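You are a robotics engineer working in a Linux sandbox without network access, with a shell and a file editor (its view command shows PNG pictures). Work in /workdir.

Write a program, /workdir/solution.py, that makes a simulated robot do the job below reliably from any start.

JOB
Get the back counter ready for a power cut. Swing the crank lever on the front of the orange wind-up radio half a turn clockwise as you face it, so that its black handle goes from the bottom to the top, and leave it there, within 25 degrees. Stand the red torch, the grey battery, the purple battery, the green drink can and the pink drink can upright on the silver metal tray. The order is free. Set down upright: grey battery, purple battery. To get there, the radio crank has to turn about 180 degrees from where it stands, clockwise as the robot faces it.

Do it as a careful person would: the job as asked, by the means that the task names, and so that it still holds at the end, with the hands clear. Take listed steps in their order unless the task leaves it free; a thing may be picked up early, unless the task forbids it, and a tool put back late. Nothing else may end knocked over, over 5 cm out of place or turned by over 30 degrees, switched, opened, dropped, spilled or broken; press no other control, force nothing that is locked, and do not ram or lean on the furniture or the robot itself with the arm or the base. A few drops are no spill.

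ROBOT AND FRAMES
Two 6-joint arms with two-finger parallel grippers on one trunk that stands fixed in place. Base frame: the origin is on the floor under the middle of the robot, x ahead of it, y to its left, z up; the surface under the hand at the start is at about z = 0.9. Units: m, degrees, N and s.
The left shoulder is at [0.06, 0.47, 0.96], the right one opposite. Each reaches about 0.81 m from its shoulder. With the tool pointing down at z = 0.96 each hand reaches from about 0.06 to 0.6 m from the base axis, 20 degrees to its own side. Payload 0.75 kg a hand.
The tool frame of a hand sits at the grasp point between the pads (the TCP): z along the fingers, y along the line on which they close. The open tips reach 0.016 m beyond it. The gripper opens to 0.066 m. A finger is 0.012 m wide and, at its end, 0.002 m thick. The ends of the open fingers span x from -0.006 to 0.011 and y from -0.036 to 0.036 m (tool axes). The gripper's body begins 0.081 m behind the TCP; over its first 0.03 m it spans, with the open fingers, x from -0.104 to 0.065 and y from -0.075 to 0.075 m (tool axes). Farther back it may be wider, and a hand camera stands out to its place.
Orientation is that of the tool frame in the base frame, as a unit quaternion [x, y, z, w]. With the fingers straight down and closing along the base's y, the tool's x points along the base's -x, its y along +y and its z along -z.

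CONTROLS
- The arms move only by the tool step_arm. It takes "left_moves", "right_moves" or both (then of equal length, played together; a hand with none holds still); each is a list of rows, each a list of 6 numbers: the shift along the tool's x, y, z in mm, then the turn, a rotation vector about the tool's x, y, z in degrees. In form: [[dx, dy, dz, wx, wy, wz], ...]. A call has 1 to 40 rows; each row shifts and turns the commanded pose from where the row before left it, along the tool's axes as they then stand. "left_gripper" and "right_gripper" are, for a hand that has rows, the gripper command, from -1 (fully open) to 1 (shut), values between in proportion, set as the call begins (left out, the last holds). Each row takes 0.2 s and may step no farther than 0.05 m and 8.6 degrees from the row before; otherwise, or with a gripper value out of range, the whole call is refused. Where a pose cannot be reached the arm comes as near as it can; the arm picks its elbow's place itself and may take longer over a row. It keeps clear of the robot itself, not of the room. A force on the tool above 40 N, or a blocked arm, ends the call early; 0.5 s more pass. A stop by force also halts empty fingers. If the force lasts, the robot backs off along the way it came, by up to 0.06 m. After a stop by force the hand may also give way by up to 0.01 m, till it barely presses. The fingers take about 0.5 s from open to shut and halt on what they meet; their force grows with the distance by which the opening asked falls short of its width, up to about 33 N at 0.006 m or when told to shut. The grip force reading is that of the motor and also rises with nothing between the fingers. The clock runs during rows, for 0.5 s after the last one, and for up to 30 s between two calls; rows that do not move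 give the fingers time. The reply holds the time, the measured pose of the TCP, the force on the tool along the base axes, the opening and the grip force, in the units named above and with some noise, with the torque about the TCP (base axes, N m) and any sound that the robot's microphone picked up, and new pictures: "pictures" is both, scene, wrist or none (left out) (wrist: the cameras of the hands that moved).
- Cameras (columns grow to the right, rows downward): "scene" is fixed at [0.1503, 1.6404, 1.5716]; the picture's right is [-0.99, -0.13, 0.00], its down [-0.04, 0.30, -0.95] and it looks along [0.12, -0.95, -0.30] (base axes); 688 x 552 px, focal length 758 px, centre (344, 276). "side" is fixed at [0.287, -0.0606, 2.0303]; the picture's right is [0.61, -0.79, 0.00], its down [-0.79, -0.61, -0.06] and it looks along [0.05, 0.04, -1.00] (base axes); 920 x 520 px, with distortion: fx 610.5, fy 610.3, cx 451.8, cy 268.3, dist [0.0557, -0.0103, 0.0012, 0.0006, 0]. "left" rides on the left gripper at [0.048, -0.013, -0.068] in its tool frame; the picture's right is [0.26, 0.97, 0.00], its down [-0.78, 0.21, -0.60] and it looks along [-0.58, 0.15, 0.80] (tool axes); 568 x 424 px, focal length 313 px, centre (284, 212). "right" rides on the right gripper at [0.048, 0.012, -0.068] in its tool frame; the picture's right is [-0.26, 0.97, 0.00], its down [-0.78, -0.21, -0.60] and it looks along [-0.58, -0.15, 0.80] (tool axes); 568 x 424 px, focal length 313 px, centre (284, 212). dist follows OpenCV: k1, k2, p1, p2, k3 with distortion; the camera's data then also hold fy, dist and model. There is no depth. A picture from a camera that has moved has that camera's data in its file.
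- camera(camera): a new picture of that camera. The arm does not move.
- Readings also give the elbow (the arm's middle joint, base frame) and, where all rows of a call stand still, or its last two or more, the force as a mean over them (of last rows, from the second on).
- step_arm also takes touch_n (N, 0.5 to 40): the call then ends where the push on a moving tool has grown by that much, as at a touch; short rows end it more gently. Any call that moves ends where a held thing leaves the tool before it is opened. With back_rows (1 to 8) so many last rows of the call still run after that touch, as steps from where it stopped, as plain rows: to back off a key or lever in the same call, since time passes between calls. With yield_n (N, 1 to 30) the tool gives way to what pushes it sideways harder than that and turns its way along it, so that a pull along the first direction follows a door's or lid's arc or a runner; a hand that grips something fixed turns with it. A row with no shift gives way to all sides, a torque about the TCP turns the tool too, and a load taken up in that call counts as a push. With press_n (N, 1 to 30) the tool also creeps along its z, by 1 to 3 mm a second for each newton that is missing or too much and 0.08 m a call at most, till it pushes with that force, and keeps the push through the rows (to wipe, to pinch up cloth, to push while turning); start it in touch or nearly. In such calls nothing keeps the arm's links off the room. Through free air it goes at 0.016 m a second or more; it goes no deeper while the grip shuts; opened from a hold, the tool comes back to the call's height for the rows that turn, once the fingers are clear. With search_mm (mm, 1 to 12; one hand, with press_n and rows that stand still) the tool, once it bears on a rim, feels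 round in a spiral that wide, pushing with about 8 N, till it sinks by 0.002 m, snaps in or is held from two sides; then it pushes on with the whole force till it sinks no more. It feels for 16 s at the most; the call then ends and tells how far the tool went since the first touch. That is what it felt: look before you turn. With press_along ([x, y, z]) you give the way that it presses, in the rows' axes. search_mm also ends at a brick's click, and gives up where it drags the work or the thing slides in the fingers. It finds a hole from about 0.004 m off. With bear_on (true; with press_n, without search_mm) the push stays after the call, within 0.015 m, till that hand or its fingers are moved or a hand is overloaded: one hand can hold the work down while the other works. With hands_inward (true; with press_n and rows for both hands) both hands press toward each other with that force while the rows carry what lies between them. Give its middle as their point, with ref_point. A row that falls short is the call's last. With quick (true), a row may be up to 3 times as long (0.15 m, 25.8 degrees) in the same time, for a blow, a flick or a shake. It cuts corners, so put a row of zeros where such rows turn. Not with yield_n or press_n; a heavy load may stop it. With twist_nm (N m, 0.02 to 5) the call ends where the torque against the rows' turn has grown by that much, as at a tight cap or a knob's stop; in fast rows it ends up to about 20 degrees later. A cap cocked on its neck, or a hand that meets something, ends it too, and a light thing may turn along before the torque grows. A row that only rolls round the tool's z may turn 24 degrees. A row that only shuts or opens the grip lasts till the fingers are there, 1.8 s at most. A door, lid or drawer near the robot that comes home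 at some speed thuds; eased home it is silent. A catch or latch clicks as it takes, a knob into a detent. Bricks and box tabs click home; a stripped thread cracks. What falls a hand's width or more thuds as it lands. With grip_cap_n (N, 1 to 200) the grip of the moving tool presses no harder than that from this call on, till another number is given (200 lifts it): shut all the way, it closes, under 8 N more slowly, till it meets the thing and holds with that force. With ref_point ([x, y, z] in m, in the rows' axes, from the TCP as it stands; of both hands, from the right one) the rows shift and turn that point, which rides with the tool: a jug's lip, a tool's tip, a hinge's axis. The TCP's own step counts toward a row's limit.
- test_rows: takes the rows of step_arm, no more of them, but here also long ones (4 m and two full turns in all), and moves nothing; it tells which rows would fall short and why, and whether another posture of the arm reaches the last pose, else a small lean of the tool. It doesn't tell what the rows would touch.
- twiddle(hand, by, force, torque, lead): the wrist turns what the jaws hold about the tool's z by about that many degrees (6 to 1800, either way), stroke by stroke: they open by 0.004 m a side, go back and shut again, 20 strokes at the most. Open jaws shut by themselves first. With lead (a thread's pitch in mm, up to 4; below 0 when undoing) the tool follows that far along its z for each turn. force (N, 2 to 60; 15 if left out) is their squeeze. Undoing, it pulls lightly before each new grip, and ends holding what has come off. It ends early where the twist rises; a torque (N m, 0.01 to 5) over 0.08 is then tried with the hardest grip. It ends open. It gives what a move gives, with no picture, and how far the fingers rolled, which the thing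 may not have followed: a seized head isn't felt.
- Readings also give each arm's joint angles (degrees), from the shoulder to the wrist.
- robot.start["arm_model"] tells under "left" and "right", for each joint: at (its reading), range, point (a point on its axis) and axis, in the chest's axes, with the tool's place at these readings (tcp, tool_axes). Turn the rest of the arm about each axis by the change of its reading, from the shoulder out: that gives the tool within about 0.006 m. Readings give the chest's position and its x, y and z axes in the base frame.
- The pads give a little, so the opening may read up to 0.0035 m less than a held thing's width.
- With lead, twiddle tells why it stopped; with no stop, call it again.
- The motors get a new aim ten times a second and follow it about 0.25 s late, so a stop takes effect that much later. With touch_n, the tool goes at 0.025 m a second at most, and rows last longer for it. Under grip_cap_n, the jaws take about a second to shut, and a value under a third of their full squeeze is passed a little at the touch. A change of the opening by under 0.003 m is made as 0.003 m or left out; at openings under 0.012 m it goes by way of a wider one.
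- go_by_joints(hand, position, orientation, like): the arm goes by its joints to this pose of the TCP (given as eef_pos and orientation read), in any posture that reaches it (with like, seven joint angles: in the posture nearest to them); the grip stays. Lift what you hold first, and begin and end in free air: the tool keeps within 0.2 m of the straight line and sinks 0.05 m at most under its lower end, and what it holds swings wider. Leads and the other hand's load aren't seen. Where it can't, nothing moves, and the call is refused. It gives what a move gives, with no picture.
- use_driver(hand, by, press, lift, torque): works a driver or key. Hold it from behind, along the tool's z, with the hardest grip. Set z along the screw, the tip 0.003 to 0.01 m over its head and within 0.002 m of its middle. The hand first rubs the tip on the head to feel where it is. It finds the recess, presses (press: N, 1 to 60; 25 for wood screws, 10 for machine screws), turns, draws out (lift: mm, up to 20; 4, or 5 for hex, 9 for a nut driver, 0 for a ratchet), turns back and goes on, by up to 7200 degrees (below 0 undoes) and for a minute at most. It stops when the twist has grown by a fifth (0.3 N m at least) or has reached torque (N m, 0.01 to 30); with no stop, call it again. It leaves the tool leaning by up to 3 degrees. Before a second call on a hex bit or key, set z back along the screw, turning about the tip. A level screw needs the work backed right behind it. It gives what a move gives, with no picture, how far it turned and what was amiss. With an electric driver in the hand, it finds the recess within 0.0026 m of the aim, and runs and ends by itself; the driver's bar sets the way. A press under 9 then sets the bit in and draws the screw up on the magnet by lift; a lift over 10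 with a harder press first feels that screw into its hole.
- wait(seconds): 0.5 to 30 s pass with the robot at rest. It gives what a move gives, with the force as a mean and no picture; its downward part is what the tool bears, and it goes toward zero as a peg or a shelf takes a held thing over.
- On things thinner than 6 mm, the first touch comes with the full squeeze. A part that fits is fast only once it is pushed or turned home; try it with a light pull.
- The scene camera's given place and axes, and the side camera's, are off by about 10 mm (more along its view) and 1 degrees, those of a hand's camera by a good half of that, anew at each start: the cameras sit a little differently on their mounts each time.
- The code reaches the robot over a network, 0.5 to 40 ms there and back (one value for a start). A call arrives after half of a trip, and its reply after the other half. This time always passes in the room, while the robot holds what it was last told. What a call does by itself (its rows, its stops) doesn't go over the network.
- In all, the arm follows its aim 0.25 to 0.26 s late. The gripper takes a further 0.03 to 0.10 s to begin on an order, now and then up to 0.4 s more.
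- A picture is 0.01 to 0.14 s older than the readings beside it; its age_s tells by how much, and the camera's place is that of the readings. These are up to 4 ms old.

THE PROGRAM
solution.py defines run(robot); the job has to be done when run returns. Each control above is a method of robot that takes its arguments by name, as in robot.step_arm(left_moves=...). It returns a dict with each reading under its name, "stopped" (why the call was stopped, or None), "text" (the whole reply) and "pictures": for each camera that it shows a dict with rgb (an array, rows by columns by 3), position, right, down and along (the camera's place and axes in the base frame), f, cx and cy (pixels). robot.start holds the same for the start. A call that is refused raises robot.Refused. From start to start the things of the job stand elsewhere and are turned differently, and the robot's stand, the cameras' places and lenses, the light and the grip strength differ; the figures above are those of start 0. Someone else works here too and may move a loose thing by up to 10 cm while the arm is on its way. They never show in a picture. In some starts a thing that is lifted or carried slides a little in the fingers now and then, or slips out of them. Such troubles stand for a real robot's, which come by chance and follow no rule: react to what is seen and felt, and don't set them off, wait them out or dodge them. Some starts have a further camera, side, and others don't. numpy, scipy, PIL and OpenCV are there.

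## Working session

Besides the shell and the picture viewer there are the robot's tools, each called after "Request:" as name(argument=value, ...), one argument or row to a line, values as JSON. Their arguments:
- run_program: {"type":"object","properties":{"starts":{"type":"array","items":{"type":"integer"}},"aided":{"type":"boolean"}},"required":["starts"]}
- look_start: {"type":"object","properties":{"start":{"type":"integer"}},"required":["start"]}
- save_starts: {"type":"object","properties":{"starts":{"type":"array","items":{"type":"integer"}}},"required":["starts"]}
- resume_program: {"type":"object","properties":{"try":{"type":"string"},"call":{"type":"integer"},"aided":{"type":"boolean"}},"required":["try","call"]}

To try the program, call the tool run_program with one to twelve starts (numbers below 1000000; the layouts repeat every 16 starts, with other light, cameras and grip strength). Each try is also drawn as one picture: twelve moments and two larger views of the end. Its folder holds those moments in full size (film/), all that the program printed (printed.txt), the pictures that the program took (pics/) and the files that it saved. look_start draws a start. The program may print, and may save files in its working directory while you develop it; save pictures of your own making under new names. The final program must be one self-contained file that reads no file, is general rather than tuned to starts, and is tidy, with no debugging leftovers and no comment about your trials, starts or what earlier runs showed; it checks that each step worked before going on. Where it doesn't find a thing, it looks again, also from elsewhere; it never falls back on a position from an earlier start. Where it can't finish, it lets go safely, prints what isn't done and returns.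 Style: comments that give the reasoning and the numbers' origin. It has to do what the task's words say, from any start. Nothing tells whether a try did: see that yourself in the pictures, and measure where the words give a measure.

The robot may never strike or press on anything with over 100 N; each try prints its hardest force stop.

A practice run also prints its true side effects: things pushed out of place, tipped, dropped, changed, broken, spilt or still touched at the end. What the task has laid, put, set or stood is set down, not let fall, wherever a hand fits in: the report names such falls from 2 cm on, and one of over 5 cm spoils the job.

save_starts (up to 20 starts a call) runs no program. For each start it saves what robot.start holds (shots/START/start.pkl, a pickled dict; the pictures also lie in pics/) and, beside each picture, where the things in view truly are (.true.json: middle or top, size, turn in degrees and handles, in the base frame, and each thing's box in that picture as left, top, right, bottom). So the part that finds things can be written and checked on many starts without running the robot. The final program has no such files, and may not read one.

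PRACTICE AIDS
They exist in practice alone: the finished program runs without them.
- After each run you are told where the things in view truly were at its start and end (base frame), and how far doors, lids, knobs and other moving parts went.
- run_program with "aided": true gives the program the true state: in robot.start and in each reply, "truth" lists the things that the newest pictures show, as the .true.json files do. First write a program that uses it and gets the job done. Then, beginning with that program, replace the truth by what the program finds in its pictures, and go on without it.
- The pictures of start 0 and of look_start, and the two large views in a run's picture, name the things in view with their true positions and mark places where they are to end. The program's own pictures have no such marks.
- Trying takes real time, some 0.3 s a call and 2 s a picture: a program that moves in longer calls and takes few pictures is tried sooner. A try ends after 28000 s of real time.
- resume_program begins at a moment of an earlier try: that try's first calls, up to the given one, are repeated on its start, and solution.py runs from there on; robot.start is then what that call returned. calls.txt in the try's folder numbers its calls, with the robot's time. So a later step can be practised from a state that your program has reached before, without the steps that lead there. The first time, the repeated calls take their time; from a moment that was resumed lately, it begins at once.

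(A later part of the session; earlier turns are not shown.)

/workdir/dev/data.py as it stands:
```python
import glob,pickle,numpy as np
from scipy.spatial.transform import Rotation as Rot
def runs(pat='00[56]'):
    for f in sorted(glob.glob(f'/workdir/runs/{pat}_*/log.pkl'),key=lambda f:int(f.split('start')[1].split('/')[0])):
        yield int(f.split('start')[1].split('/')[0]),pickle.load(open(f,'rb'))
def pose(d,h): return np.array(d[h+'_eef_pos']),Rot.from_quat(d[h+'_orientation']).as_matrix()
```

```bash
cd /workdir; cat src/50_reach.py src/60_scene.py; ls runs | tail -20
```

```text
# ---------------------------------------------------------------- reach and clearance

UPPER_ARM, FOREARM, WRIST_TO_TCP = 0.3059, 0.3, 0.2     # from robot.start["arm_model"]
SAG = 0.012     # how far under its command a moving hand may well be


def risk(gap):
    """Cost of a gap: 1 at a touch, and falling by e with each usual error of the hand's place."""
    return np.exp(np.minimum(-gap / 0.008, 6))


def arm_shape(hand, poses):
    """Elbow and wrist for tool poses, and how much reach is left (m; a joint's degree counts 2 mm)."""
    x, y, z = np.moveaxis(tool_axes(poses * [1, 1, 1, 1, 1, 0]), -1, 0)
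    wrist = poses[..., :3] - WRIST_TO_TCP * z
    span = wrist - SHOULDER[hand]
    length, out = np.linalg.norm(span, axis=-1), unit(span * [1, 1, 0])
    pitch = np.arccos(span[..., 2] / length) - np.arccos(
        np.clip((UPPER_ARM ** 2 + length ** 2 - FOREARM ** 2) / (2 * UPPER_ARM * length), -1, 1))
    elbow = SHOULDER[hand] + UPPER_ARM * (np.sin(pitch)[..., None] * out + np.cos(pitch)[..., None] * UP)
    forearm, side = unit(wrist - elbow), np.cross(UP, out)
    bend = np.degrees(np.arccos(np.clip((forearm * z).sum(-1), -1, 1)))
    swivel = np.degrees(np.arctan2((z * side).sum(-1), (z * np.cross(side, forearm)).sum(-1)))
    roll = np.degrees(np.arctan2((forearm * y).sum(-1), -(forearm * x).sum(-1))) + poses[..., 5]
    # The wrist also keeps away from being straight, where it would have to flip over.
    degrees = np.min([81 - np.degrees(pitch), 126 - bend, bend - 5, 125 - abs(swivel), 175 - abs(roll)], 0)
    # Near a straight elbow, its friction reads as a force that can stop the arm in free air.
    short = UPPER_ARM + FOREARM - 0.002 - length
    spare = np.min([2 * short, 0.6 * short, span[..., 0] - 0.03, length - 0.15, 0.002 * degrees], 0)
    return elbow, wrist, spare


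def hand_balls(hand, width):
    """Balls (x, y, z, radius in the tool frame) that cover the fingers, the body and the camera."""
    finger = [(0.002, 0.002, 0.009, 0.006), (0.001, 0.005, -0.005, 0.01), (0, 0.008, -0.022, 0.015),
              (0, 0.015, -0.042, 0.021), (0, 0.02, -0.065, 0.025)]
    body = [(-0.008, 0.055, -0.1, 0.024), (0.016, 0.055, -0.1, 0.022), (0, 0.025, -0.105, 0.03)]
    return np.array([(x, s * (width / 2 + y), z, r) for x, y, z, r in finger for s in (1, -1)]
                    + [(x, s * y, z, r) for x, y, z, r in body for s in (1, -1)]
                    + [(0.053, 0.013 * INWARD[hand], -0.076, 0.016), (0.042, 0.013 * INWARD[hand], -0.1, 0.016),
                       (-0.082, 0, -0.103, 0.03), (-0.065, 0, -0.12, 0.028), (-0.035, 0, -0.13, 0.025),
                       (0, 0, -0.135, 0.035), (0, 0, -0.165, 0.035), (0, 0, -0.2, 0.035)])


def prism(middle, half=(0, 0), radius=0.0, bottom=0.0, top=TOP, yaw=0.0):
    """An upright obstacle: a rectangle grown by a radius."""
    return (float(middle[0]), float(middle[1]), yaw, *half, radius, bottom, top)


class Sweep:
    """The room that an arm takes at many poses."""

    def __init__(self, hand, poses, balls):
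        tcp, axes = poses[..., :3], tool_axes(poses)
        elbow, wrist, self.spare = arm_shape(hand, poses)
        forearm = wrist[..., None, :] + np.linspace(0.15, 1, 7)[:, None] * (elbow - wrist)[..., None, :]
        centres = np.concatenate([tcp[..., None, :] + balls[:, :3] @ np.swapaxes(axes, -1, -2), forearm], -2)
        self.x, self.y, self.z = np.ascontiguousarray(np.moveaxis(centres, -1, 0), np.float32)
        self.radii = np.float32(np.r_[balls[:, 3], np.full(7, 0.035)])

    def gap(self, obstacle):
        """Least distance to a prism, for each pose."""
        x, y, yaw, half_x, half_y, radius, bottom, top = np.float32(obstacle)
        u, v = self.x - x, self.y - y
        if half_x or half_y:
            u, v = (np.maximum(abs(u * np.cos(yaw) + v * np.sin(yaw)) - half_x, 0),
                    np.maximum(abs(v * np.cos(yaw) - u * np.sin(yaw)) - half_y, 0))
        level, over = np.sqrt(u * u + v * v) - radius, np.maximum(self.z - top, bottom - self.z)
        outside = np.sqrt(np.maximum(level, 0) ** 2 + np.maximum(over, 0) ** 2)
        return (outside + np.minimum(np.maximum(level, over), 0) - self.radii).min(-1)

    def cost(self, obstacles):
        return risk(self.spare) + sum(risk(self.gap(obstacle)) for obstacle in obstacles)


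def to_polar(hand, poses):
    """Poses as (radius, bearing, z, azimuth less bearing, lean, roll) about the arm's shoulder.
    Straight lines in these numbers are what the arm does most easily."""
    span = poses[..., :3] - SHOULDER[hand]
    polar = poses.copy()
    polar[..., 0], polar[..., 1] = np.hypot(span[..., 0], span[..., 1]), heading(span)
    polar[..., 3] -= polar[..., 1]
    return polar


def from_polar(hand, polar):
    poses, bearing = np.array(polar, float), np.radians(np.asarray(polar)[..., 1])
    poses[..., 3] += poses[..., 1]
    poses[..., :2] = SHOULDER[hand][:2] + poses[..., :1] * np.stack([np.cos(bearing), np.sin(bearing)], -1)
    return poses


def find_route(hand, start, goal, balls, obstacles, edge=None):
    """Poses from start to goal by way of two free corners. For a load, the counter's edge is given:
    it stays behind that and low where it can, so that it comes to no harm if it slips."""
    ends = to_polar(hand, np.array([start, goal]))
    metres = np.array([1, np.radians(ends[:, 0].mean()), 1, 0.002, 0.002, 0.001])

    def routes(rows, count):
        corners = ends[0] + np.array([[0], [0.2], [0.8], [1]]) * (ends[1] - ends[0]) + np.zeros((len(rows), 1, 1))
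        corners[:, 1:3, :5] += rows.reshape(-1, 2, 5) / metres[:5]
        corners[..., 2] = np.maximum(corners[..., 2], ends[:, 2].min())
        legs = corners[:, :3, None] + np.linspace(0, 1, count + 1)[1:, None] * np.diff(corners, axis=1)[:, :, None]
        lengths = np.linalg.norm(np.diff(corners, axis=1) * metres, axis=-1)
        return from_polar(hand, legs.reshape(len(rows), -1, 6)), np.repeat(lengths / count, count, 1)

    def score(rows):
        poses, steps = routes(rows, 9)
        cost = Sweep(hand, shifted(poses, -SAG * UP), balls).cost(obstacles)
        if edge is not None:
            cost += 0.4 * ramp(poses[..., 2] - ends[:, 2].max(), 0, 0.04) + 0.5 * ramp(poses[..., 0] - edge, 0.07, 0)
        return -cost.max(1) - ((cost + 0.02) * steps).sum(1) / 0.05

    spread = np.tile([0.04, 0.04, 0.03, 0.02, 0.01], 2)
    searches = [maximise(score, np.tile([inward, 0, up, 0, 0], 2), spread, 8, 64) for inward, up in ((0, 0), (-0.04, 0.1))]
    row = max([(score(np.zeros((1, 10)))[0] + 0.05, np.zeros(10)), *searches], key=lambda result: result[0])[1]
    return routes(row[None], 9)[0][0]

# ---------------------------------------------------------------- what is known of the counter

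class Thing:
    """One of the five things: where it is believed to be, and how far that may be off."""

    def __init__(self, name, place, error):
        self.name, self.solid, self.place, self.error = name, LOOKS[name][0], place, error
        self.failed = []    # grasps that didn't work
        self.lost = False

    def prism(self):
        return prism(self.place, radius=self.solid.radius + 0.5 * self.error, top=TOP + self.solid.height)


class Scene:
    """What is known of the counter, kept up to date from every picture."""

    def __init__(self):
        self.things, self.boxes = {}, {}
        self.tray = self.pivot = None
        self.pivot_error, self.angle = 0.03, 0.0

    def from_tray(self, local):
        spots = self.tray[0] + 1j * self.tray[1] + np.exp(1j * self.tray[2]) * (local[..., 0] + 1j * local[..., 1])
        return np.stack([spots.real, spots.imag, TOP + 0 * spots.real], -1)

    def to_tray(self, place):
        local = (place[0] - self.tray[0] + 1j * (place[1] - self.tray[1])) * np.exp(-1j * self.tray[2])
        return np.array([local.real, local.imag])

    def edge(self):
        """The counter's front edge; the radio is bolted down 0.435 behind it."""
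        return self.pivot[0] - 0.435

    def prisms(self, *left_out):
        return {name: thing.prism() for name, thing in self.things.items() if name not in left_out}

    def fixtures(self, crank=True):
        """Everything but the five things. The counter's height is known better than any seen place,
        so it is given a few millimetres low, which weighs its gap accordingly."""
        x, y, _ = self.pivot
        found = [prism((x + 0.1, 0), (0.53, 2), top=TOP - 0.006),
                 prism((x + 0.3, 0), (0.1, 2), top=3),                                  # wall
                 prism((x + 0.2, y + 0.7), (0.1, 0.4), bottom=1.15, top=3),             # key cabinet
                 prism((x + 0.044, y + 0.035), (0.044, 0.105), top=1.085),              # radio
                 prism((x + 0.08, y + 0.035), (0.01, 0.105), top=1.22),                 # its aerial
                 prism((x - 0.012, y + 0.11), radius=0.018, bottom=1.02, top=1.05)]     # its power switch
        if crank:
            side = CRANK_RADIUS * crank_arm(self.angle)[1] / 2
            found.append(prism((x - 0.04, y + side), (0.04, 0.012 + abs(side)), top=PIVOT_HEIGHT + 0.062))
        for name, pose in self.boxes.items():
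            _, length, width, height = BOXES[name]
            found.append(prism(pose, (length / 2, width / 2), radius=0.015, top=TOP + height, yaw=pose[2]))
        for local, half in (((0.187, 0), (0.008, 0.13)), ((0, 0.127), (0.19, 0.008))):
            found += [prism(self.from_tray(s * np.array(local)), half, top=TOP + 0.016, yaw=self.tray[2]) for s in (1, -1)]
        return found

    def on_tray(self, name):
        thing = self.things.get(name)
        return bool(thing and not thing.lost and (abs(self.to_tray(thing.place)) < TRAY_FLOOR - thing.solid.radius + 0.008).all())

    def plausible(self, sighting):
        """Clear enough, not a part of the radio, and no farther off than someone may have moved it."""
        x, y, _ = sighting.place - self.pivot
        thing = self.things.get(sighting.name)
        return (sighting.score > 0.62 and sighting.enough and sighting.range < 0.7
                and not (x > -0.03 and abs(y - 0.035) < 0.15 + x)
                and (thing is None or thing.lost or level_distance(sighting.place, thing.place) < 0.15))

    def sightings(self, view):
        """The best reading of one picture: no thing twice, and no two things in one patch of it."""
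        rated = []
        for name in LOOKS:
            seeds, thing = standing_seeds(view, name), self.things.get(name)
            if thing and view.shows(thing.place + 0.8 * thing.solid.height * UP):
                rated.append((0.1, fit_standing(view, name, thing.place, thing.error + 0.005)))
            rated += [(0.0, fit_standing(view, name, seed)) for seed in seeds]
        kept = []
        for _, sighting in sorted(rated, key=lambda entry: -entry[0] - entry[1].score):
            if self.plausible(sighting) and not any(
                    other.name == sighting.name or sighting.overlap(other) > 0.55
                    or level_distance(other.place, sighting.place) < 0.03 for other in kept):
                kept.append(sighting)
        return kept

    def see_things(self, views):
        """Take in what some pictures show of the five things. Gives the nearest sighting of each."""
        found, nearest = [sighting for view in views for sighting in self.sightings(view)], {}
        for name in LOOKS:
            own = [sighting for sighting in found if sighting.name == name]
            groups = [[b for b in own if level_distance(a.place, b.place) < 1.5 * (a.error + b.error)] for a in own]
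            group = max(groups, key=lambda group: sum((s.score - 0.5) / s.error for s in group), default=None)
            if not group:
                continue
            place = np.average([s.place for s in group], 0, [s.error ** -2 for s in group])
            place, error = at_height(place, TOP), min(sighting.error for sighting in group)
            thing = self.things.get(name)
            if thing and not thing.lost and level_distance(place, thing.place) < 1.2 * (error + thing.error):
                thing.place = np.average([place, thing.place], 0, [error ** -2, thing.error ** -2])
                thing.error = min(error, thing.error)
            elif max(sighting.score for sighting in group) > 0.72:      # a new place needs more proof
                thing = self.things.setdefault(name, Thing(name, place, error))
                thing.place, thing.error, thing.lost = place, error, False
            else:
                continue
            nearest[name] = min(group, key=lambda sighting: sighting.error)
        return nearest

    def see_radio(self, view):
        """Take in the radio if the picture shows it clearly."""
        sighting = RadioSighting(view, self.pivot, self.pivot_error + 0.005)
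        if sighting.score < 0.42:
            return None
        if sighting.error < self.pivot_error + 0.002:
            self.pivot, self.pivot_error = sighting.place, sighting.error
        self.angle = sighting.angle
        return sighting
006_start6
006_start7
006_start8
006_start9
007_start1
007_start2
007_start3
008_start4
009_start4
010_start4
011_start11
011_start13
011_start2
011_start4
012_start13
013_start13
014_start13
015_start11
015_start13
015_start2
```

```bash
cd /workdir; grep -v "/look t" runs/015_start11/trace.txt | cut -c1-170 | sed -n 12,110p
```

```text
[9] see green can 0.86 seen 1.00 rng 0.40 at (357.9 351.1) err (-3.2 2.2) tilt 0 axis [-1.  -0.1]
[9] see pink can 0.85 seen 1.00 rng 0.44 at (388.9 244.1) err (-3.8 6.2) tilt 0 axis [-0.5  0.9]
[9] tray [ 0.472 -0.008  0.13 ] (-8.9 5.8) -0.5 {'basket': array([ 0.628, -0.691,  0.01 ]), 'cash box': array([0.776, 0.701, 1.625])} [ 0.76  -0.061  0.985]
[10]    r park/travel t39 (192 -326 1272.3) lag (-0.9 -4.9 2.3) r0.6 F -3,-6,-16 w66.0 g0
[11]    l view_tray/travel t44 (365 118 1183.5) lag (-1.8 3.5 3.5) r1.0 F -8,9,-9 w66.0 g0
[13]    l park/travel t50 (186 326 1267.3) lag (-4.5 7.5 -2.7) r1.6 F -4,3,-16 w66.0 g0
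[14]    r view_tray/travel t55 (373 -123 1183.4) lag (0.2 -3.5 3.4) r1.2 F -5,-7,-4 w66.0 g0
[15] see purple battery 1.29 seen 1.00 rng 0.41 at (548.1 -266.0) err (-1.1 1.9) tilt 0 axis [ 0.2 -0.3]
[15] tray [ 0.471 -0.01   0.117] (-10.1 4.3) -1.3 {'basket': array([ 0.628, -0.691,  0.01 ]), 'cash box': array([0.776, 0.701, 1.625])} [ 0.76  -0.061  0.985]
[15] trayfits 0.61 (-5.0 5.1) -0.9 | 0.54 (-15.3 3.4) -1.7 |
[15] PLAN 5.47 ['crankr'] None None
[17]    r preview/travel t68 (462 -235 1119.7) lag (-4.0 -2.1 -0.3) r0.7 F -13,-7,-6 w66.0 g0
[18] see purple battery 1.14 seen 0.63 rng 0.28 at (546.6 -267.1) err (-1.2 -2.7) tilt 0 axis [-0.1 -2. ]
[18] radio ('0.54 -3', '(742.1 -65.1 985.0)') 0.0 (-2.2 3.2 -0.5)
[18] PLAN 3.53 ['crankr'] None None
[19]    r swing_crank/fingers t73 (464 -235 1120.6) lag (-2.4 -1.8 0.6) r1.1 F -8,-3,-2 w43.9 g0
[19] STROKE [-3. 58.] [[18.0, 55.0, -3.0], [38.0, 63.0, 71.0]] 0 cost 2.05
[20]    r swing_crank/travel t76 (620 -90 982.0) lag (1.9 -3.3 3.9) r0.5 F -15,-14,0 w43.9 g0
[21] radio ('0.59 -2', '(743.1 -65.1 985.0)') 0.0 (5.2 -6.2 -1.4)
[22]    r swing_crank/take_handle t79 (631 -81 988.1) lag (-0.1 1.0 5.1) r0.8 F -18,-15,-1 w43.9 g0
[23]    r swing_crank/take_handle t81 (651 -74 961.9) lag (0.0 0.9 4.2) r0.6 F -21,-16,-0 w43.9 g0
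[24]    r take_handle/shift t83 (678 -65 935.4) lag (0.3 2.3 3.1) r0.8 F -24,-20,0 w43.9 g0
[25]    r take_handle/fingers t84 (679 -65 935.1) lag (1.0 1.9 2.8) r0.7 F -28,-22,0 w22.6 g31
[26] STOPPED  (right hand): the force on the tool passed its limit at 40 N (the readings are from after the
[26]    r swing_crank/wind t86 (680 -62 934.9) lag (0.0 0.0 0.0) r0.0 F 24,21,5 w21.6 g31 ang -2 push 2 [21. 55.  7.]
[27] STOPPED  (right hand): the force on the tool passed its limit at 40 N (the readings are from after the
[27]    r swing_crank/wind t87 (681 -62 935.1) lag (0.0 0.0 0.0) r0.0 F -1,-2,-0 w21.2 g31 ang 2 push 0 [22. 55. 12.]
[28] STOPPED  (right hand): the force on the tool passed its limit at 40 N (the readings are from after the
[28]    r swing_crank/wind t88 (681 -62 935.1) lag (0.0 0.0 0.0) r0.0 F -2,-2,0 w21.1 g31 ang 2 push 0 [22. 55. 12.]
[29] STOPPED  (right hand): the force on the tool passed its limit at 40 N (the readings are from after the
[29]    r swing_crank/wind t89 (682 -61 935.0) lag (0.0 0.0 0.0) r0.0 F 13,12,5 w20.9 g31 ang 2 push 0 [22. 55. 12.]
[30] STOPPED  (right hand): the force on the tool passed its limit at 40 N (the readings are from after the
[30]    r swing_crank/wind t90 (682 -60 935.2) lag (0.0 0.0 0.0) r0.0 F 1,2,2 w20.8 g31 ang 3 push 0 [23. 55. 13.]
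[31]    r swing_crank/wind t91 (682 -59 935.2) lag (0.1 -5.6 -1.0) r1.2 F -15,-13,2 w20.5 g31 ang 4 push 0 [23. 55. 14.]
[32] STOPPED  (right hand): the force on the tool passed its limit at 40 N (the readings are from after the
[32]    r swing_crank/wind t92 (682 -58 935.4) lag (0.0 0.0 0.0) r0.0 F -1,-1,2 w20.5 g31 ang 5 push 2 [23. 55. 16.]
[33]    r swing_crank/wind t93 (682 -57 935.4) lag (0.1 -6.2 -1.3) r1.1 F -15,-11,2 w20.4 g31 ang 6 push 0 [24. 56. 17.]
[34] STOPPED  (right hand): the force on the tool passed its limit at 40 N (the readings are from after the
[34]    r swing_crank/wind t94 (682 -57 935.5) lag (0.0 0.0 0.0) r0.0 F -2,-1,0 w20.3 g32 ang 7 push 2 [24. 56. 18.]
[35]    r swing_crank/wind t94 (682 -57 935.5) lag (0.1 -6.8 -1.6) r1.2 F -28,-22,-0 w20.3 g31 ang 7 push 0 [24. 56. 18.]
[36] STOPPED  (right hand): the force on the tool passed its limit at 40 N (the readings are from after the
[36]    r swing_crank/wind t95 (682 -56 935.8) lag (0.0 0.0 0.0) r0.0 F 5,4,3 w20.3 g31 ang 8 push 2 [24. 56. 19.]
[37] STOPPED  (right hand): the force on the tool passed its limit at 40 N (the readings are from after the
[37]    r swing_crank/wind t96 (682 -56 935.9) lag (0.0 0.0 0.0) r0.0 F -3,-2,-1 w20.2 g31 ang 8 push 0 [24. 56. 19.]
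[38]    r swing_crank/wind t97 (682 -56 936.0) lag (-0.1 -6.4 -1.4) r1.3 F -31,-24,-1 w20.2 g31 ang 8 push 0 [24. 56. 19.]
[39] STOPPED  (right hand): the force on the tool passed its limit at 40 N (the readings are from after the
[39]    r swing_crank/leave_handle t98 (682 -56 935.9) lag (0.0 0.0 0.0) r0.0 F -2,-0,2 w20.2 g31
[40]    r leave_handle/fingers t100 (682 -56 935.9) lag (0.0 0.0 0.0) r0.1 F -1,-1,-0 w44.1 g0
[41]    r swing_crank/leave_handle t102 (639 -77 972.1) lag (2.1 -0.4 -17.6) r1.4 F 15,11,-4 w44.1 g0
[41] STROKE [ 9. 66.] [[24.0, 55.0, 10.0], [44.0, 65.0, 82.0]] 0 cost 1.79
[42]    r swing_crank/travel t104 (622 -85 961.9) lag (1.3 -2.2 -16.7) r1.3 F 20,16,-2 w44.1 g0
[43] radio ('0.61 9', '(744.1 -64.9 985.0)') 10.9 (5.8 -5.5 -1.0)
[44]    r swing_crank/take_handle t107 (631 -76 993.3) lag (-2.8 0.8 8.9) r1.2 F -18,-14,-2 w44.1 g0
[45]    r swing_crank/take_handle t109 (650 -66 968.8) lag (-3.0 2.0 9.7) r1.0 F -22,-16,-2 w44.1 g0
[46]    r settle/shift t110 (653 -69 962.6) lag (-2.0 1.1 11.3) r0.9 F -3,-1,4 w44.1 g0
[47]    r take_handle/shift t112 (679 -57 936.6) lag (-1.7 0.6 9.9) r0.9 F -26,-19,-1 w44.1 g0
[48]    r take_handle/fingers t114 (680 -57 936.6) lag (-1.3 0.8 9.9) r0.9 F -17,-11,1 w22.4 g31
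[49]    r swing_crank/wind t115 (680 -56 936.2) lag (1.0 -6.8 -2.4) r1.2 F -31,-25,-5 w21.3 g31 ang 9 push 0 [27. 56. 20.]
[50]    r swing_crank/wind t116 (680 -56 936.2) lag (2.8 -11.1 -5.1) r1.5 F -23,-21,-3 w21.1 g32 ang 10 push 3 [27. 56. 21.]
[51] STOPPED  (right hand): the force on the tool passed its limit at 40 N (the readings are from after the
[51]    r swing_crank/wind t116 (680 -56 936.2) lag (0.0 0.0 0.0) r0.0 F 1,1,1 w21.1 g31 ang 10 push 5 [27. 56. 21.]
[52] STOPPED  (right hand): the force on the tool passed its limit at 40 N (the readings are from after the
[52]    r swing_crank/wind t117 (681 -56 936.0) lag (0.0 0.0 0.0) r0.0 F 11,9,4 w20.9 g31 ang 10 push 3 [27. 56. 21.]
[53] STOPPED  (right hand): the force on the tool passed its limit at 40 N (the readings are from after the
[53]    r swing_crank/wind t119 (681 -55 936.2) lag (0.0 0.0 0.0) r0.0 F -3,-1,1 w20.9 g31 ang 11 push 1 [27. 56. 22.]
[54] STOPPED  (right hand): the force on the tool passed its limit at 40 N (the readings are from after the
[54]    r swing_crank/wind t120 (681 -54 936.3) lag (0.0 0.0 0.0) r0.0 F -0,-0,2 w20.8 g31 ang 11 push 0 [28. 56. 23.]
[55] STOPPED  (right hand): the force on the tool passed its limit at 40 N (the readings are from after the
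[55]    r swing_crank/wind t121 (681 -54 936.3) lag (0.0 0.0 0.0) r0.0 F 1,1,3 w20.5 g31 ang 12 push 0 [28. 56. 24.]
[56] STOPPED  (right hand): the force on the tool passed its limit at 40 N (the readings are from after the
[56]    r swing_crank/wind t122 (681 -53 936.3) lag (0.0 0.0 0.0) r0.0 F 1,1,3 w20.5 g31 ang 13 push 0 [28. 56. 24.]
[57] STOPPED  (right hand): the force on the tool passed its limit at 40 N (the readings are from after the
[57]    r swing_crank/wind t123 (681 -52 936.6) lag (0.0 0.0 0.0) r0.0 F 2,1,3 w20.4 g31 ang 13 push 0 [28. 56. 25.]
[58]    r swing_crank/wind t124 (681 -52 936.7) lag (-0.1 -6.5 -2.1) r1.6 F -25,-19,-1 w20.3 g31 ang 14 push 0 [29. 56. 27.]
[59] STOPPED  (right hand): the force on the tool passed its limit at 40 N (the readings are from after the
[59]    r swing_crank/wind t125 (681 -52 936.9) lag (0.0 0.0 0.0) r0.0 F -3,-1,2 w20.3 g31 ang 15 push 2 [29. 56. 27.]
[60]    r swing_crank/wind t126 (681 -51 937.0) lag (0.4 -6.7 -2.8) r1.3 F -25,-18,-1 w20.2 g31 ang 15 push 0 [29. 56. 28.]
[61]    r swing_crank/leave_handle t127 (682 -51 936.8) lag (0.3 0.3 -0.2) r0.4 F 14,10,3 w20.2 g31
[62]    r leave_handle/fingers t129 (681 -50 937.3) lag (0.1 0.8 0.3) r0.3 F -2,-2,1 w43.9 g0
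[63]    r swing_crank/leave_handle t132 (640 -77 972.6) lag (2.0 -1.7 -17.8) r1.6 F 24,17,-0 w44.2 g0
[63] STROKE [16. 71.] [[24.0, 55.0, 19.0], [44.0, 65.0, 87.0]] 0 cost 1.66
[64]    r swing_crank/travel t135 (620 -79 988.6) lag (-2.3 -2.8 8.7) r0.6 F -15,-13,-1 w44.2 g0
[65] radio ('0.56 15', '(742.2 -64.6 985.0)') 17.1 (3.9 -6.0 -0.8)
[66]    r swing_crank/take_handle t138 (629 -70 995.5) lag (-3.0 0.7 9.9) r0.7 F -19,-15,-4 w44.2 g0
[67]    r swing_crank/take_handle t140 (648 -61 970.4) lag (-2.3 1.8 10.1) r0.9 F -14,-11,0 w44.2 g0
[68]    r settle/shift t141 (651 -62 964.0) lag (-1.9 2.0 11.8) r0.7 F -9,-7,3 w44.2 g0
[69]    r take_handle/shift t142 (677 -51 936.8) lag (-1.5 1.5 9.4) r0.8 F -27,-20,-1 w44.2 g0
[70]    r take_handle/fingers t144 (678 -52 936.5) lag (-1.3 1.0 9.1) r0.7 F -23,-17,-0 w22.0 g31
[71] STOPPED  (right hand): the force on the tool passed its limit at 40 N (the readings are from after the
[71]    r swing_crank/wind t146 (678 -50 937.1) lag (0.0 0.0 0.0) r0.0 F 3,2,1 w21.1 g31 ang 15 push 1 [27. 56. 28.]
[72] STOPPED  (right hand): the force on the tool passed its limit at 40 N (the readings are from after the
[72]    r swing_crank/wind t147 (679 -49 937.0) lag (0.0 0.0 0.0) r0.0 F 18,16,5 w20.9 g31 ang 17 push 0 [27. 56. 30.]
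[73] STOPPED  (right hand): the force on the tool passed its limit at 40 N (the readings are from after the
[73]    r swing_crank/wind t148 (679 -48 937.4) lag (0.0 0.0 0.0) r0.0 F 6,5,2 w20.7 g31 ang 18 push 0 [28. 56. 32.]
[74]    r swing_crank/wind t149 (680 -47 937.1) lag (0.9 -6.0 -3.1) r1.7 F 2,1,2 w20.0 g30 ang 20 push 0 [28. 56. 34.]
[75]    r swing_crank/wind t150 (680 -47 937.1) lag (2.4 -10.3 -7.4) r2.0 F -26,-23,-3 w19.9 g31 ang 20 push 2 [29. 56. 34.]
[76] STOPPED  (right hand): the force on the tool passed its limit at 40 N (the readings are from after the
[76]    r swing_crank/wind t150 (680 -47 937.0) lag (0.0 0.0 0.0) r0.0 F 8,7,2 w19.9 g31 ang 20 push 5 [29. 56. 34.]
[77] STOPPED  (right hand): the force on the tool passed its limit at 40 N (the readings are from after the
```

```bash
cd /workdir; ls runs/015_start11 runs/015_start11/film; cat dev/p2.py; cat dev/w1.py; cat dev/lib.py
```

```text
runs/015_start11:
calls.txt
film
film.png
log.pkl
pics
printed.txt
solution.py
trace.txt

runs/015_start11/film:
00_0s.png
01_39s.png
02_55s.png
03_79s.png
04_95s.png
05_116s.png
06_138s.png
07_163s.png
08_193s.png
09_228s.png
10_270s.png
11_306s.png
from lib import *
import time
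L=pickle.load(open('dev/layouts.pkl','rb'))
def mkscene(l):
    sc=Scene(); sc.tray=l['tray']; sc.pivot=l['pivot']
    sc.boxes={'basket':np.r_[sc.pivot[:2]+[-.1,-.64],0],'cash box':np.r_[sc.pivot[:2]+[-.01,.78],0]}
    sc.things={n:Thing(n,p,.015) for n,p in l['things'].items()}; return sc
if __name__=='__main__':
  for s,l in sorted(L.items()):
    sc=mkscene(l); t0=time.time(); oth=list(sc.prisms().values())
    sw=[Swing(sc,h) for h in HANDS]; cs=[next(x.choices(oth))[0] for x in sw]; w=sw[int(np.argmin(cs))]
    print(s,sc.pivot[:2],w.hand,np.round(cs,2),'%.1fs'%(time.time()-t0))
    for st in w.strokes:
        st.choose(oth); P=st.path; S=Sweep(w.hand,P,hand_balls(w.hand,KNOB_OPENING)); _,wr,sp=arm_shape(w.hand,P); ln=np.linalg.norm(wr-SHOULDER[w.hand],axis=-1)
        F=sc.fixtures(False)
        print('    c %.2f az %3d>%3d lean %d>%d skew %4d len %.3f>%.3f spare %2d slant %.2f gap rim %3d fix %3d things %3d'%(st.ways.cost(oth).min(),P[0,3],P[-1,3],P[0,4],P[-1,4],st.skew,ln[0],ln[-1],1000*sp.min(),abs(tool_axes(P)[:,0,1]).max(),1000*min(S.gap(x).min() for x in F[-4:]),1000*min(S.gap(x).min() for x in F[:-4]),1000*min(S.gap(x).min() for x in oth)))
from lib import *
import pickle
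def go(run,hand,lo=0,hi=999):
    L=pickle.load(open(f'runs/{run}/log.pkl','rb')); print(run)
    piv=None
    for _,_,r in L:
        for t in r.get('truth') or []:
            if t['name']=='radio crank': piv=np.array(t['pivot'])
    for k in range(max(lo,1),min(hi,len(L))):
        a,b=L[k-1][2],L[k][2]
        if not(0.016<b[hand+'_width']<.031 and 0.016<a[hand+'_width']<.031) or b['stopped']: continue
        p0,p1=(np.array(x[hand+'_eef_pos']) for x in (a,b)); R0,R1=(Rotation.from_quat(x[hand+'_orientation']) for x in (a,b))
        dq=np.array(b[hand+'_joint angles'])-a[hand+'_joint angles']; ds=np.linalg.norm((p1-p0)[1:])
        if ds<.0015: continue
        w=(R1*R0.inv()).as_rotvec(); F=np.array(b[hand+'_ft_force']); T=np.array(b[hand+'_wrist_torque'])
        th=np.degrees(np.arctan2(p1[1]-piv[1],piv[2]-p1[2]))
        fr=np.radians(abs(dq))@[.6,4.0,0,2.0,.15,.15,.1]/ds
        print('%3d th %4.0f ds %4.1f dx %4.1f  Ft %5.1f  Tw %5.1f  fric %4.1f  R %5.1f | dq'%(k+1,th,1000*ds,1000*(p1-p0)[0],-F@(p1-p0)/ds,-T@w/ds,fr,(-F@(p1-p0)-T@w)/ds-fr),dq[[0,1,3,4,5,6]].round(1),'wx/dth %.2f'%(w[0]/(ds/.05)),'T',T)
go('015_start13','left'); go('015_start2','right'); go('014_start13','left'); go('012_start13','left'); go('011_start4','left',0,62)
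import sys,glob; sys.path.insert(0,'/workdir/dev')
from data import *
from viz import mont
for f in sorted(glob.glob('/workdir/src/[1-7]*.py')): exec(compile(open(f).read(),f,'exec'))
MO=pickle.load(open('/workdir/dev/mounts3.pkl','rb'))
np.set_printoptions(precision=3,suppress=True,linewidth=200)
def line(im,v,a,b,col): cv2.line(im,tuple(np.int32(np.clip(v.project(a),-3000,3000)*16-8)),tuple(np.int32(np.clip(v.project(b),-3000,3000)*16-8)),col,1,cv2.LINE_AA,4)
def draw_pts(im,v,X,T,w,col=(0,255,0)):
    for x,t,k in zip(X[0],T[0],np.broadcast_to(w,X.shape[:2])[0]):
        if k>0: line(im,v,x-t*.3,x+t*.3,col)
def draw(im,v,g,col=(0,255,0)):
    draw_pts(im,v,*LOOKS[g.name][0].outline(v.eye,g.foot[None],g.axis[None]),col)
    cv2.putText(im,'%s %.2f %.2f'%(g.name[:2]+g.name[-3],g.edges,g.colour),tuple(np.int32(np.clip(v.project(g.foot),12,400+0*v.centre))),0,.45,(255,255,0),1)
TN={'red torch':'torch','grey battery':'torch battery','purple battery':'torch battery','green can':'drink can','pink can':'drink can'}
```

```bash
cd /workdir; export OMP_NUM_THREADS=1 OPENBLAS_NUM_THREADS=1; python - <<'E'
import pickle,numpy as np
L=pickle.load(open('runs/015_start11/log.pkl','rb'))
s=L[0][2]
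print(s['arm_model']['right'])
r=L[30][2]
print({k:v for k,v in r.items() if k not in('pictures','truth','text')})
print(r['text'])
print(L[25][2]['text'])
print([t for t in L[20][2]['truth'] if 'radio' in t['name']])
E
ls dev; cat runs/015_start11/printed.txt
```

```text
{'at': [49.72, 5.47, 0.0, 72.8, 0.01, 102.45, 49.67], 'range': [[-175.0, 175.0], [-104.0, 70.0], [0.0, 0.0], [2.0, 178.0], [-175.0, 175.0], [-105.0, 126.0], [-175.0, 175.0]], 'point': [[0.06, -0.47, -0.0481], [0.06, -0.47, 0.0], [0.06, -0.47, 0.0], [0.1168, -0.4029, 0.293], [0.2434, -0.2535, 0.3336], [0.3067, -0.1788, 0.3539], [0.3059, -0.1798, 0.2492]], 'axis': [[0.0, 0.0, 1.0], [-0.7629, 0.6465, 0.0], [0.0, 0.0, 0.0], [-0.7629, 0.6465, 0.0], [0.633, 0.747, 0.2032], [-0.763, 0.6465, 0.0002], [-0.0083, -0.0095, -0.9999]], 'slides': [False, False, False, False, False, False, False], 'tcp': [0.3051, -0.1807, 0.1542], 'tool_axes': [[-1.0, -0.0002, 0.0075], [-0.0003, 1.0, -0.0095], [-0.0075, -0.0095, -0.9999]]}
{'stopped': None, 'time': 90.6, 'left_eef_pos': [0.186, 0.3258, 1.2673], 'left_orientation': [0.413, 0.903, -0.051, 0.107], 'left_ft_force': [0.9, 1.8, -2.1], 'left_wrist_torque': [-0.06, -0.02, -0.12], 'left_width': 0.066, 'left_finger_force': 0.1, 'left_joint angles': [48.4, -25.3, 0.0, 72.3, 0.5, 119.5, -0.5], 'left_elbow': [0.0111, 0.526, 1.257], 'right_eef_pos': [0.6816, -0.0589, 0.9352], 'right_orientation': [-0.063, 0.887, 0.141, 0.436], 'right_ft_force': [-15.4, -12.7, 2.3], 'right_wrist_torque': [-0.41, 0.41, -0.44], 'right_width': 0.0205, 'right_finger_force': 31.1, 'right_joint angles': [36.6, 58.5, 0.0, 34.3, -20.8, 35.4, 39.6], 'right_elbow': [0.2899, -0.299, 1.0659], "right joints allow a turn about the tool's z of": [130.0, -210.0], 'chest position': [-0.0002, -0.0001, 0.9601], 'chest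 axes': [[1.0, 0.0, 0.0002], [0.0, 1.0, 0.0002], [-0.0002, -0.0002, 1.0]], 'stops so far': '5, the hardest at 40 N'}
time: 90.6
left_eef_pos: [0.186, 0.3258, 1.2673]
left_orientation: [0.413, 0.903, -0.051, 0.107]
left_ft_force: [0.9, 1.8, -2.1]
left_wrist_torque: [-0.06, -0.02, -0.12]
left_width: 0.066
left_finger_force: 0.1
left_joint angles: [48.4, -25.3, 0.0, 72.3, 0.5, 119.5, -0.5]
left_elbow: [0.0111, 0.526, 1.257]
right_eef_pos: [0.6816, -0.0589, 0.9352]
right_orientation: [-0.063, 0.887, 0.141, 0.436]
right_ft_force: [-15.4, -12.7, 2.3]
right_wrist_torque: [-0.41, 0.41, -0.44]
right_width: 0.0205
right_finger_force: 31.1
right_joint angles: [36.6, 58.5, 0.0, 34.3, -20.8, 35.4, 39.6]
right_elbow: [0.2899, -0.299, 1.0659]
right joints allow a turn about the tool's z of: [130.0, -210.0]
chest position: [-0.0002, -0.0001, 0.9601]
chest axes: [[1.0, 0.0, 0.0002], [0.0, 1.0, 0.0002], [-0.0002, -0.0002, 1.0]]
stops so far: 5, the hardest at 40 N
time: 85.5
left_eef_pos: [0.186, 0.3259, 1.2673]
left_orientation: [0.413, 0.903, -0.051, 0.107]
left_ft_force: [1.5, 1.8, -1.9]
left_wrist_torque: [-0.09, 0.04, -0.11]
left_width: 0.066
left_finger_force: 0.0
left_joint angles: [48.4, -25.3, 0.0, 72.3, 0.5, 119.5, -0.5]
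left_elbow: [0.0099, 0.5261, 1.2571]
right_eef_pos: [0.6804, -0.0619, 0.9349]
right_orientation: [-0.116, 0.878, 0.1, 0.453]
right_ft_force: [24.4, 20.7, 4.8]
right_wrist_torque: [-0.11, 0.49, -0.68]
right_width: 0.0216
right_finger_force: 31.1
right_joint angles: [37.1, 57.4, 0.0, 36.9, -25.4, 34.3, 36.2]
right_elbow: [0.287, -0.2978, 1.0711]
right joints allow a turn about the tool's z of: [140.0, -210.0]
chest position: [-0.0001, 0.0001, 0.9601]
chest axes: [[1.0, 0.0, 0.0001], [0.0, 1.0, 0.0], [-0.0001, 0.0, 1.0]]
stops so far: 1, the hardest at 40 N
stopped in row 3 (right hand): the force on the tool passed its limit at 40 N (the readings are from after the stop); the commanded pose is now the measured one
[{'name': 'radio crank', 'centre': [0.707, -0.06, 0.961], 'handles': [[0.673, -0.06, 0.935]], 'moves': 'turns', 'axis': [1.0, 0.0, 0.0], 'pivot': [0.735, -0.06, 0.985], 'now': 0.0, 'shut_open': [0.0, 360.0]}, {'name': 'wind-up radio power switch', 'centre': [0.72, 0.05, 1.035], 'handles': [[0.716, 0.05, 1.035]], 'moves': 'turns', 'axis': [1.0, 0.0, 0.0], 'pivot': [0.735, 0.05, 1.035], 'now': 0.0, 'shut_open': [0.0, 90.0]}]
base.py
colours.pkl
data.py
det0.pkl
det1.pkl
e1.py
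e2.py
e3.py
e4.py
f1.py
f2.py
fing.pkl
fits.pkl
hook.py
k1.py
k2.py
k3.py
layouts.pkl
lib.py
mounts.pkl
mounts3.pkl
p0.py
p1.py
p2.py
p3.py
radio.pkl
t1.py
t10.py
t11.py
t2.py
t3.py
t4.py
t5.py
t6.py
t7.py
t8.py
t9.py
t_ik.py
v1.py
v10.py
v2.py
v3.py
v4.py
v5.py
v6.py
v7.py
v8.py
v9.py
vis0.py
viz.py
w1.py
Setback the crank doesn't get to the top
calls 180 time 305.9 cpu 31
```

```bash
cd /workdir; export OMP_NUM_THREADS=1 OPENBLAS_NUM_THREADS=1; cat > dev/js.py <<'E'
import pickle,numpy as np
from scipy.spatial.transform import Rotation as Ro
np.set_printoptions(precision=2,suppress=True,linewidth=200)
ID=[0,1,3,4,5,6]
class Model:
    def __init__(s,m):
        s.at=np.radians(m['at'])[ID]; s.p=np.array(m['point'])[ID]+[0,0,.96]; s.a=np.array(m['axis'])[ID]; s.a/=np.linalg.norm(s.a,axis=1)[:,None]
        s.tcp=np.array(m['tcp'])+[0,0,.96]; s.R=Ro.from_matrix(np.array(m['tool_axes']).T).as_matrix()
    def fk(s,q):
        R=np.eye(3); t=np.zeros(3); P=[];A=[]
        for p,a,d in zip(s.p,s.a,q-s.at):
            P.append(R@p+t); A.append(R@a); G=Ro.from_rotvec(a*d).as_matrix(); t=t+R@(p-G@p); R=R@G
        x=R@s.tcp+t; A=np.array(A); J=np.r_[np.cross(A,x-np.array(P)).T,A.T]
        return x,R@s.R,J
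    def ik(s,q,x,R):
        for _ in range(8):
            x0,R0,J=s.fk(q); q=q+np.linalg.solve(J,np.r_[x-x0,Ro.from_matrix(R@R0.T).as_rotvec()])
        return q
def load(run,hand):
    L=pickle.load(open(f'runs/{run}/log.pkl','rb')); M=Model(L[0][2]['arm_model'][hand]); out=[]
    get=lambda r:(np.array(r[hand+'_eef_pos']),Ro.from_quat(r[hand+'_orientation']).as_matrix())
    cx,cR=get(L[0][2])
    for k,(name,kw,r) in enumerate(L[1:],2):
        rows=kw.get(hand+'_moves')
        if not rows: continue
        for row in rows: cx=cx+cR@np.array(row[:3])/1000; cR=cR@Ro.from_rotvec(np.radians(row[3:])).as_matrix()
        x,R=get(r); q=np.radians(r[hand+'_joint angles'])[ID]; x0,R0,J=M.fk(q)
        qc=M.ik(q,x0+cx-x,cR@R.T@R0); W=np.r_[r[hand+'_ft_force'],r[hand+'_wrist_torque']]
        out.append(dict(k=k,q=q,dq=qc-q,tau=-J.T@W,W=W,J=J,stopped=r['stopped'],width=r[hand+'_width'],x=x,R=R,fkerr=x0-x,rows=len(rows)))
        if r['stopped']: cx,cR=x,R
    return out
if __name__=='__main__':
    for run,hand in(('015_start13','left'),('015_start2','right'),('015_start11','right')):
        D=[d for d in load(run,hand) if not d['stopped']]
        dq=np.array([d['dq'] for d in D]); tau=np.array([d['tau'] for d in D]); print(run,len(D),'fkerr',np.abs([d['fkerr'] for d in D]).max(0)*1000)
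        for j in range(6):
            A=np.c_[dq[:,j],np.ones(len(D))]; c=np.linalg.lstsq(A,tau[:,j],rcond=None)[0]
            free=np.array([d['width']>.035 for d in D])
            print('  j',j,'k %.0f off %.2f res %.2f'%(*c,np.std(tau[:,j]-A@c)),'dq range',np.degrees([dq[:,j].min(),dq[:,j].max()]),'tau free',np.percentile(tau[free,j],[5,95]),'tau all',np.percentile(tau[:,j],[0,100]))
E
python dev/js.py
```

```text
015_start13 83 fkerr [0.66 0.74 1.1 ]
  j 0 k 180 off 0.13 res 2.01 dq range [-4.65  2.1 ] tau free [-1.94  2.81] tau all [-14.52   7.22]
  j 1 k 119 off 0.93 res 2.91 dq range [-6.39  1.28] tau free [-3.06  2.59] tau all [-16.92   4.08]
  j 2 k 312 off -3.32 res 2.54 dq range [-1.26  2.12] tau free [-6.47  3.97] tau all [-11.24   7.13]
  j 3 k 50 off 0.50 res 0.57 dq range [-3.48  0.41] tau free [-0.79  0.47] tau all [-3.69  0.77]
  j 4 k 51 off -0.20 res 3.14 dq range [-1.21  0.58] tau free [-4.24  3.32] tau all [-5.21  5.06]
  j 5 k 12 off -0.22 res 0.16 dq range [-2.23  2.19] tau free [-0.11  0.09] tau all [-0.98  0.11]
015_start2 77 fkerr [0.5  0.72 0.92]
  j 0 k 201 off -0.20 res 1.66 dq range [-5.11  1.64] tau free [-1.27  1.95] tau all [-17.07   4.36]
  j 1 k 95 off 0.22 res 1.87 dq range [-3.73  1.02] tau free [-4.22  2.61] tau all [-7.25  3.36]
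  j 2 k 195 off -1.63 res 2.47 dq range [-0.94  0.85] tau free [-5.3  2.9] tau all [-7.49  4.75]
  j 3 k 32 off 0.21 res 0.39 dq range [-1.52  1.13] tau free [-0.7   0.54] tau all [-0.77  1.77]
  j 4 k 152 off 0.22 res 2.24 dq range [-1.74  0.95] tau free [-3.41  2.77] tau all [-4.78  4.62]
  j 5 k 9 off -0.02 res 0.12 dq range [-0.79  3.15] tau free [-0.1  0.1] tau all [-0.18  0.75]
015_start11 128 fkerr [0.57 0.69 1.07]
  j 0 k 42 off 1.00 res 1.50 dq range [-5.35  1.86] tau free [-1.17  1.91] tau all [-2.3  6.4]
  j 1 k 65 off -1.95 res 3.14 dq range [-4.33 12.69] tau free [-2.43  2.87] tau all [-14.39   4.03]
  j 2 k 1 off -2.48 res 3.31 dq range [-24.39   0.94] tau free [-4.92  3.89] tau all [-12.21   5.45]
  j 3 k 8 off 0.03 res 0.20 dq range [-1.24  4.94] tau free [-0.29  0.12] tau all [-0.33  1.09]
  j 4 k 5 off -1.61 res 2.12 dq range [-1.55 12.88] tau free [-3.54  2.46] tau all [-6.21  3.64]
  j 5 k 1 off 0.01 res 0.08 dq range [-2.83  1.46] tau free [-0.11  0.08] tau all [-0.2   0.29]
```

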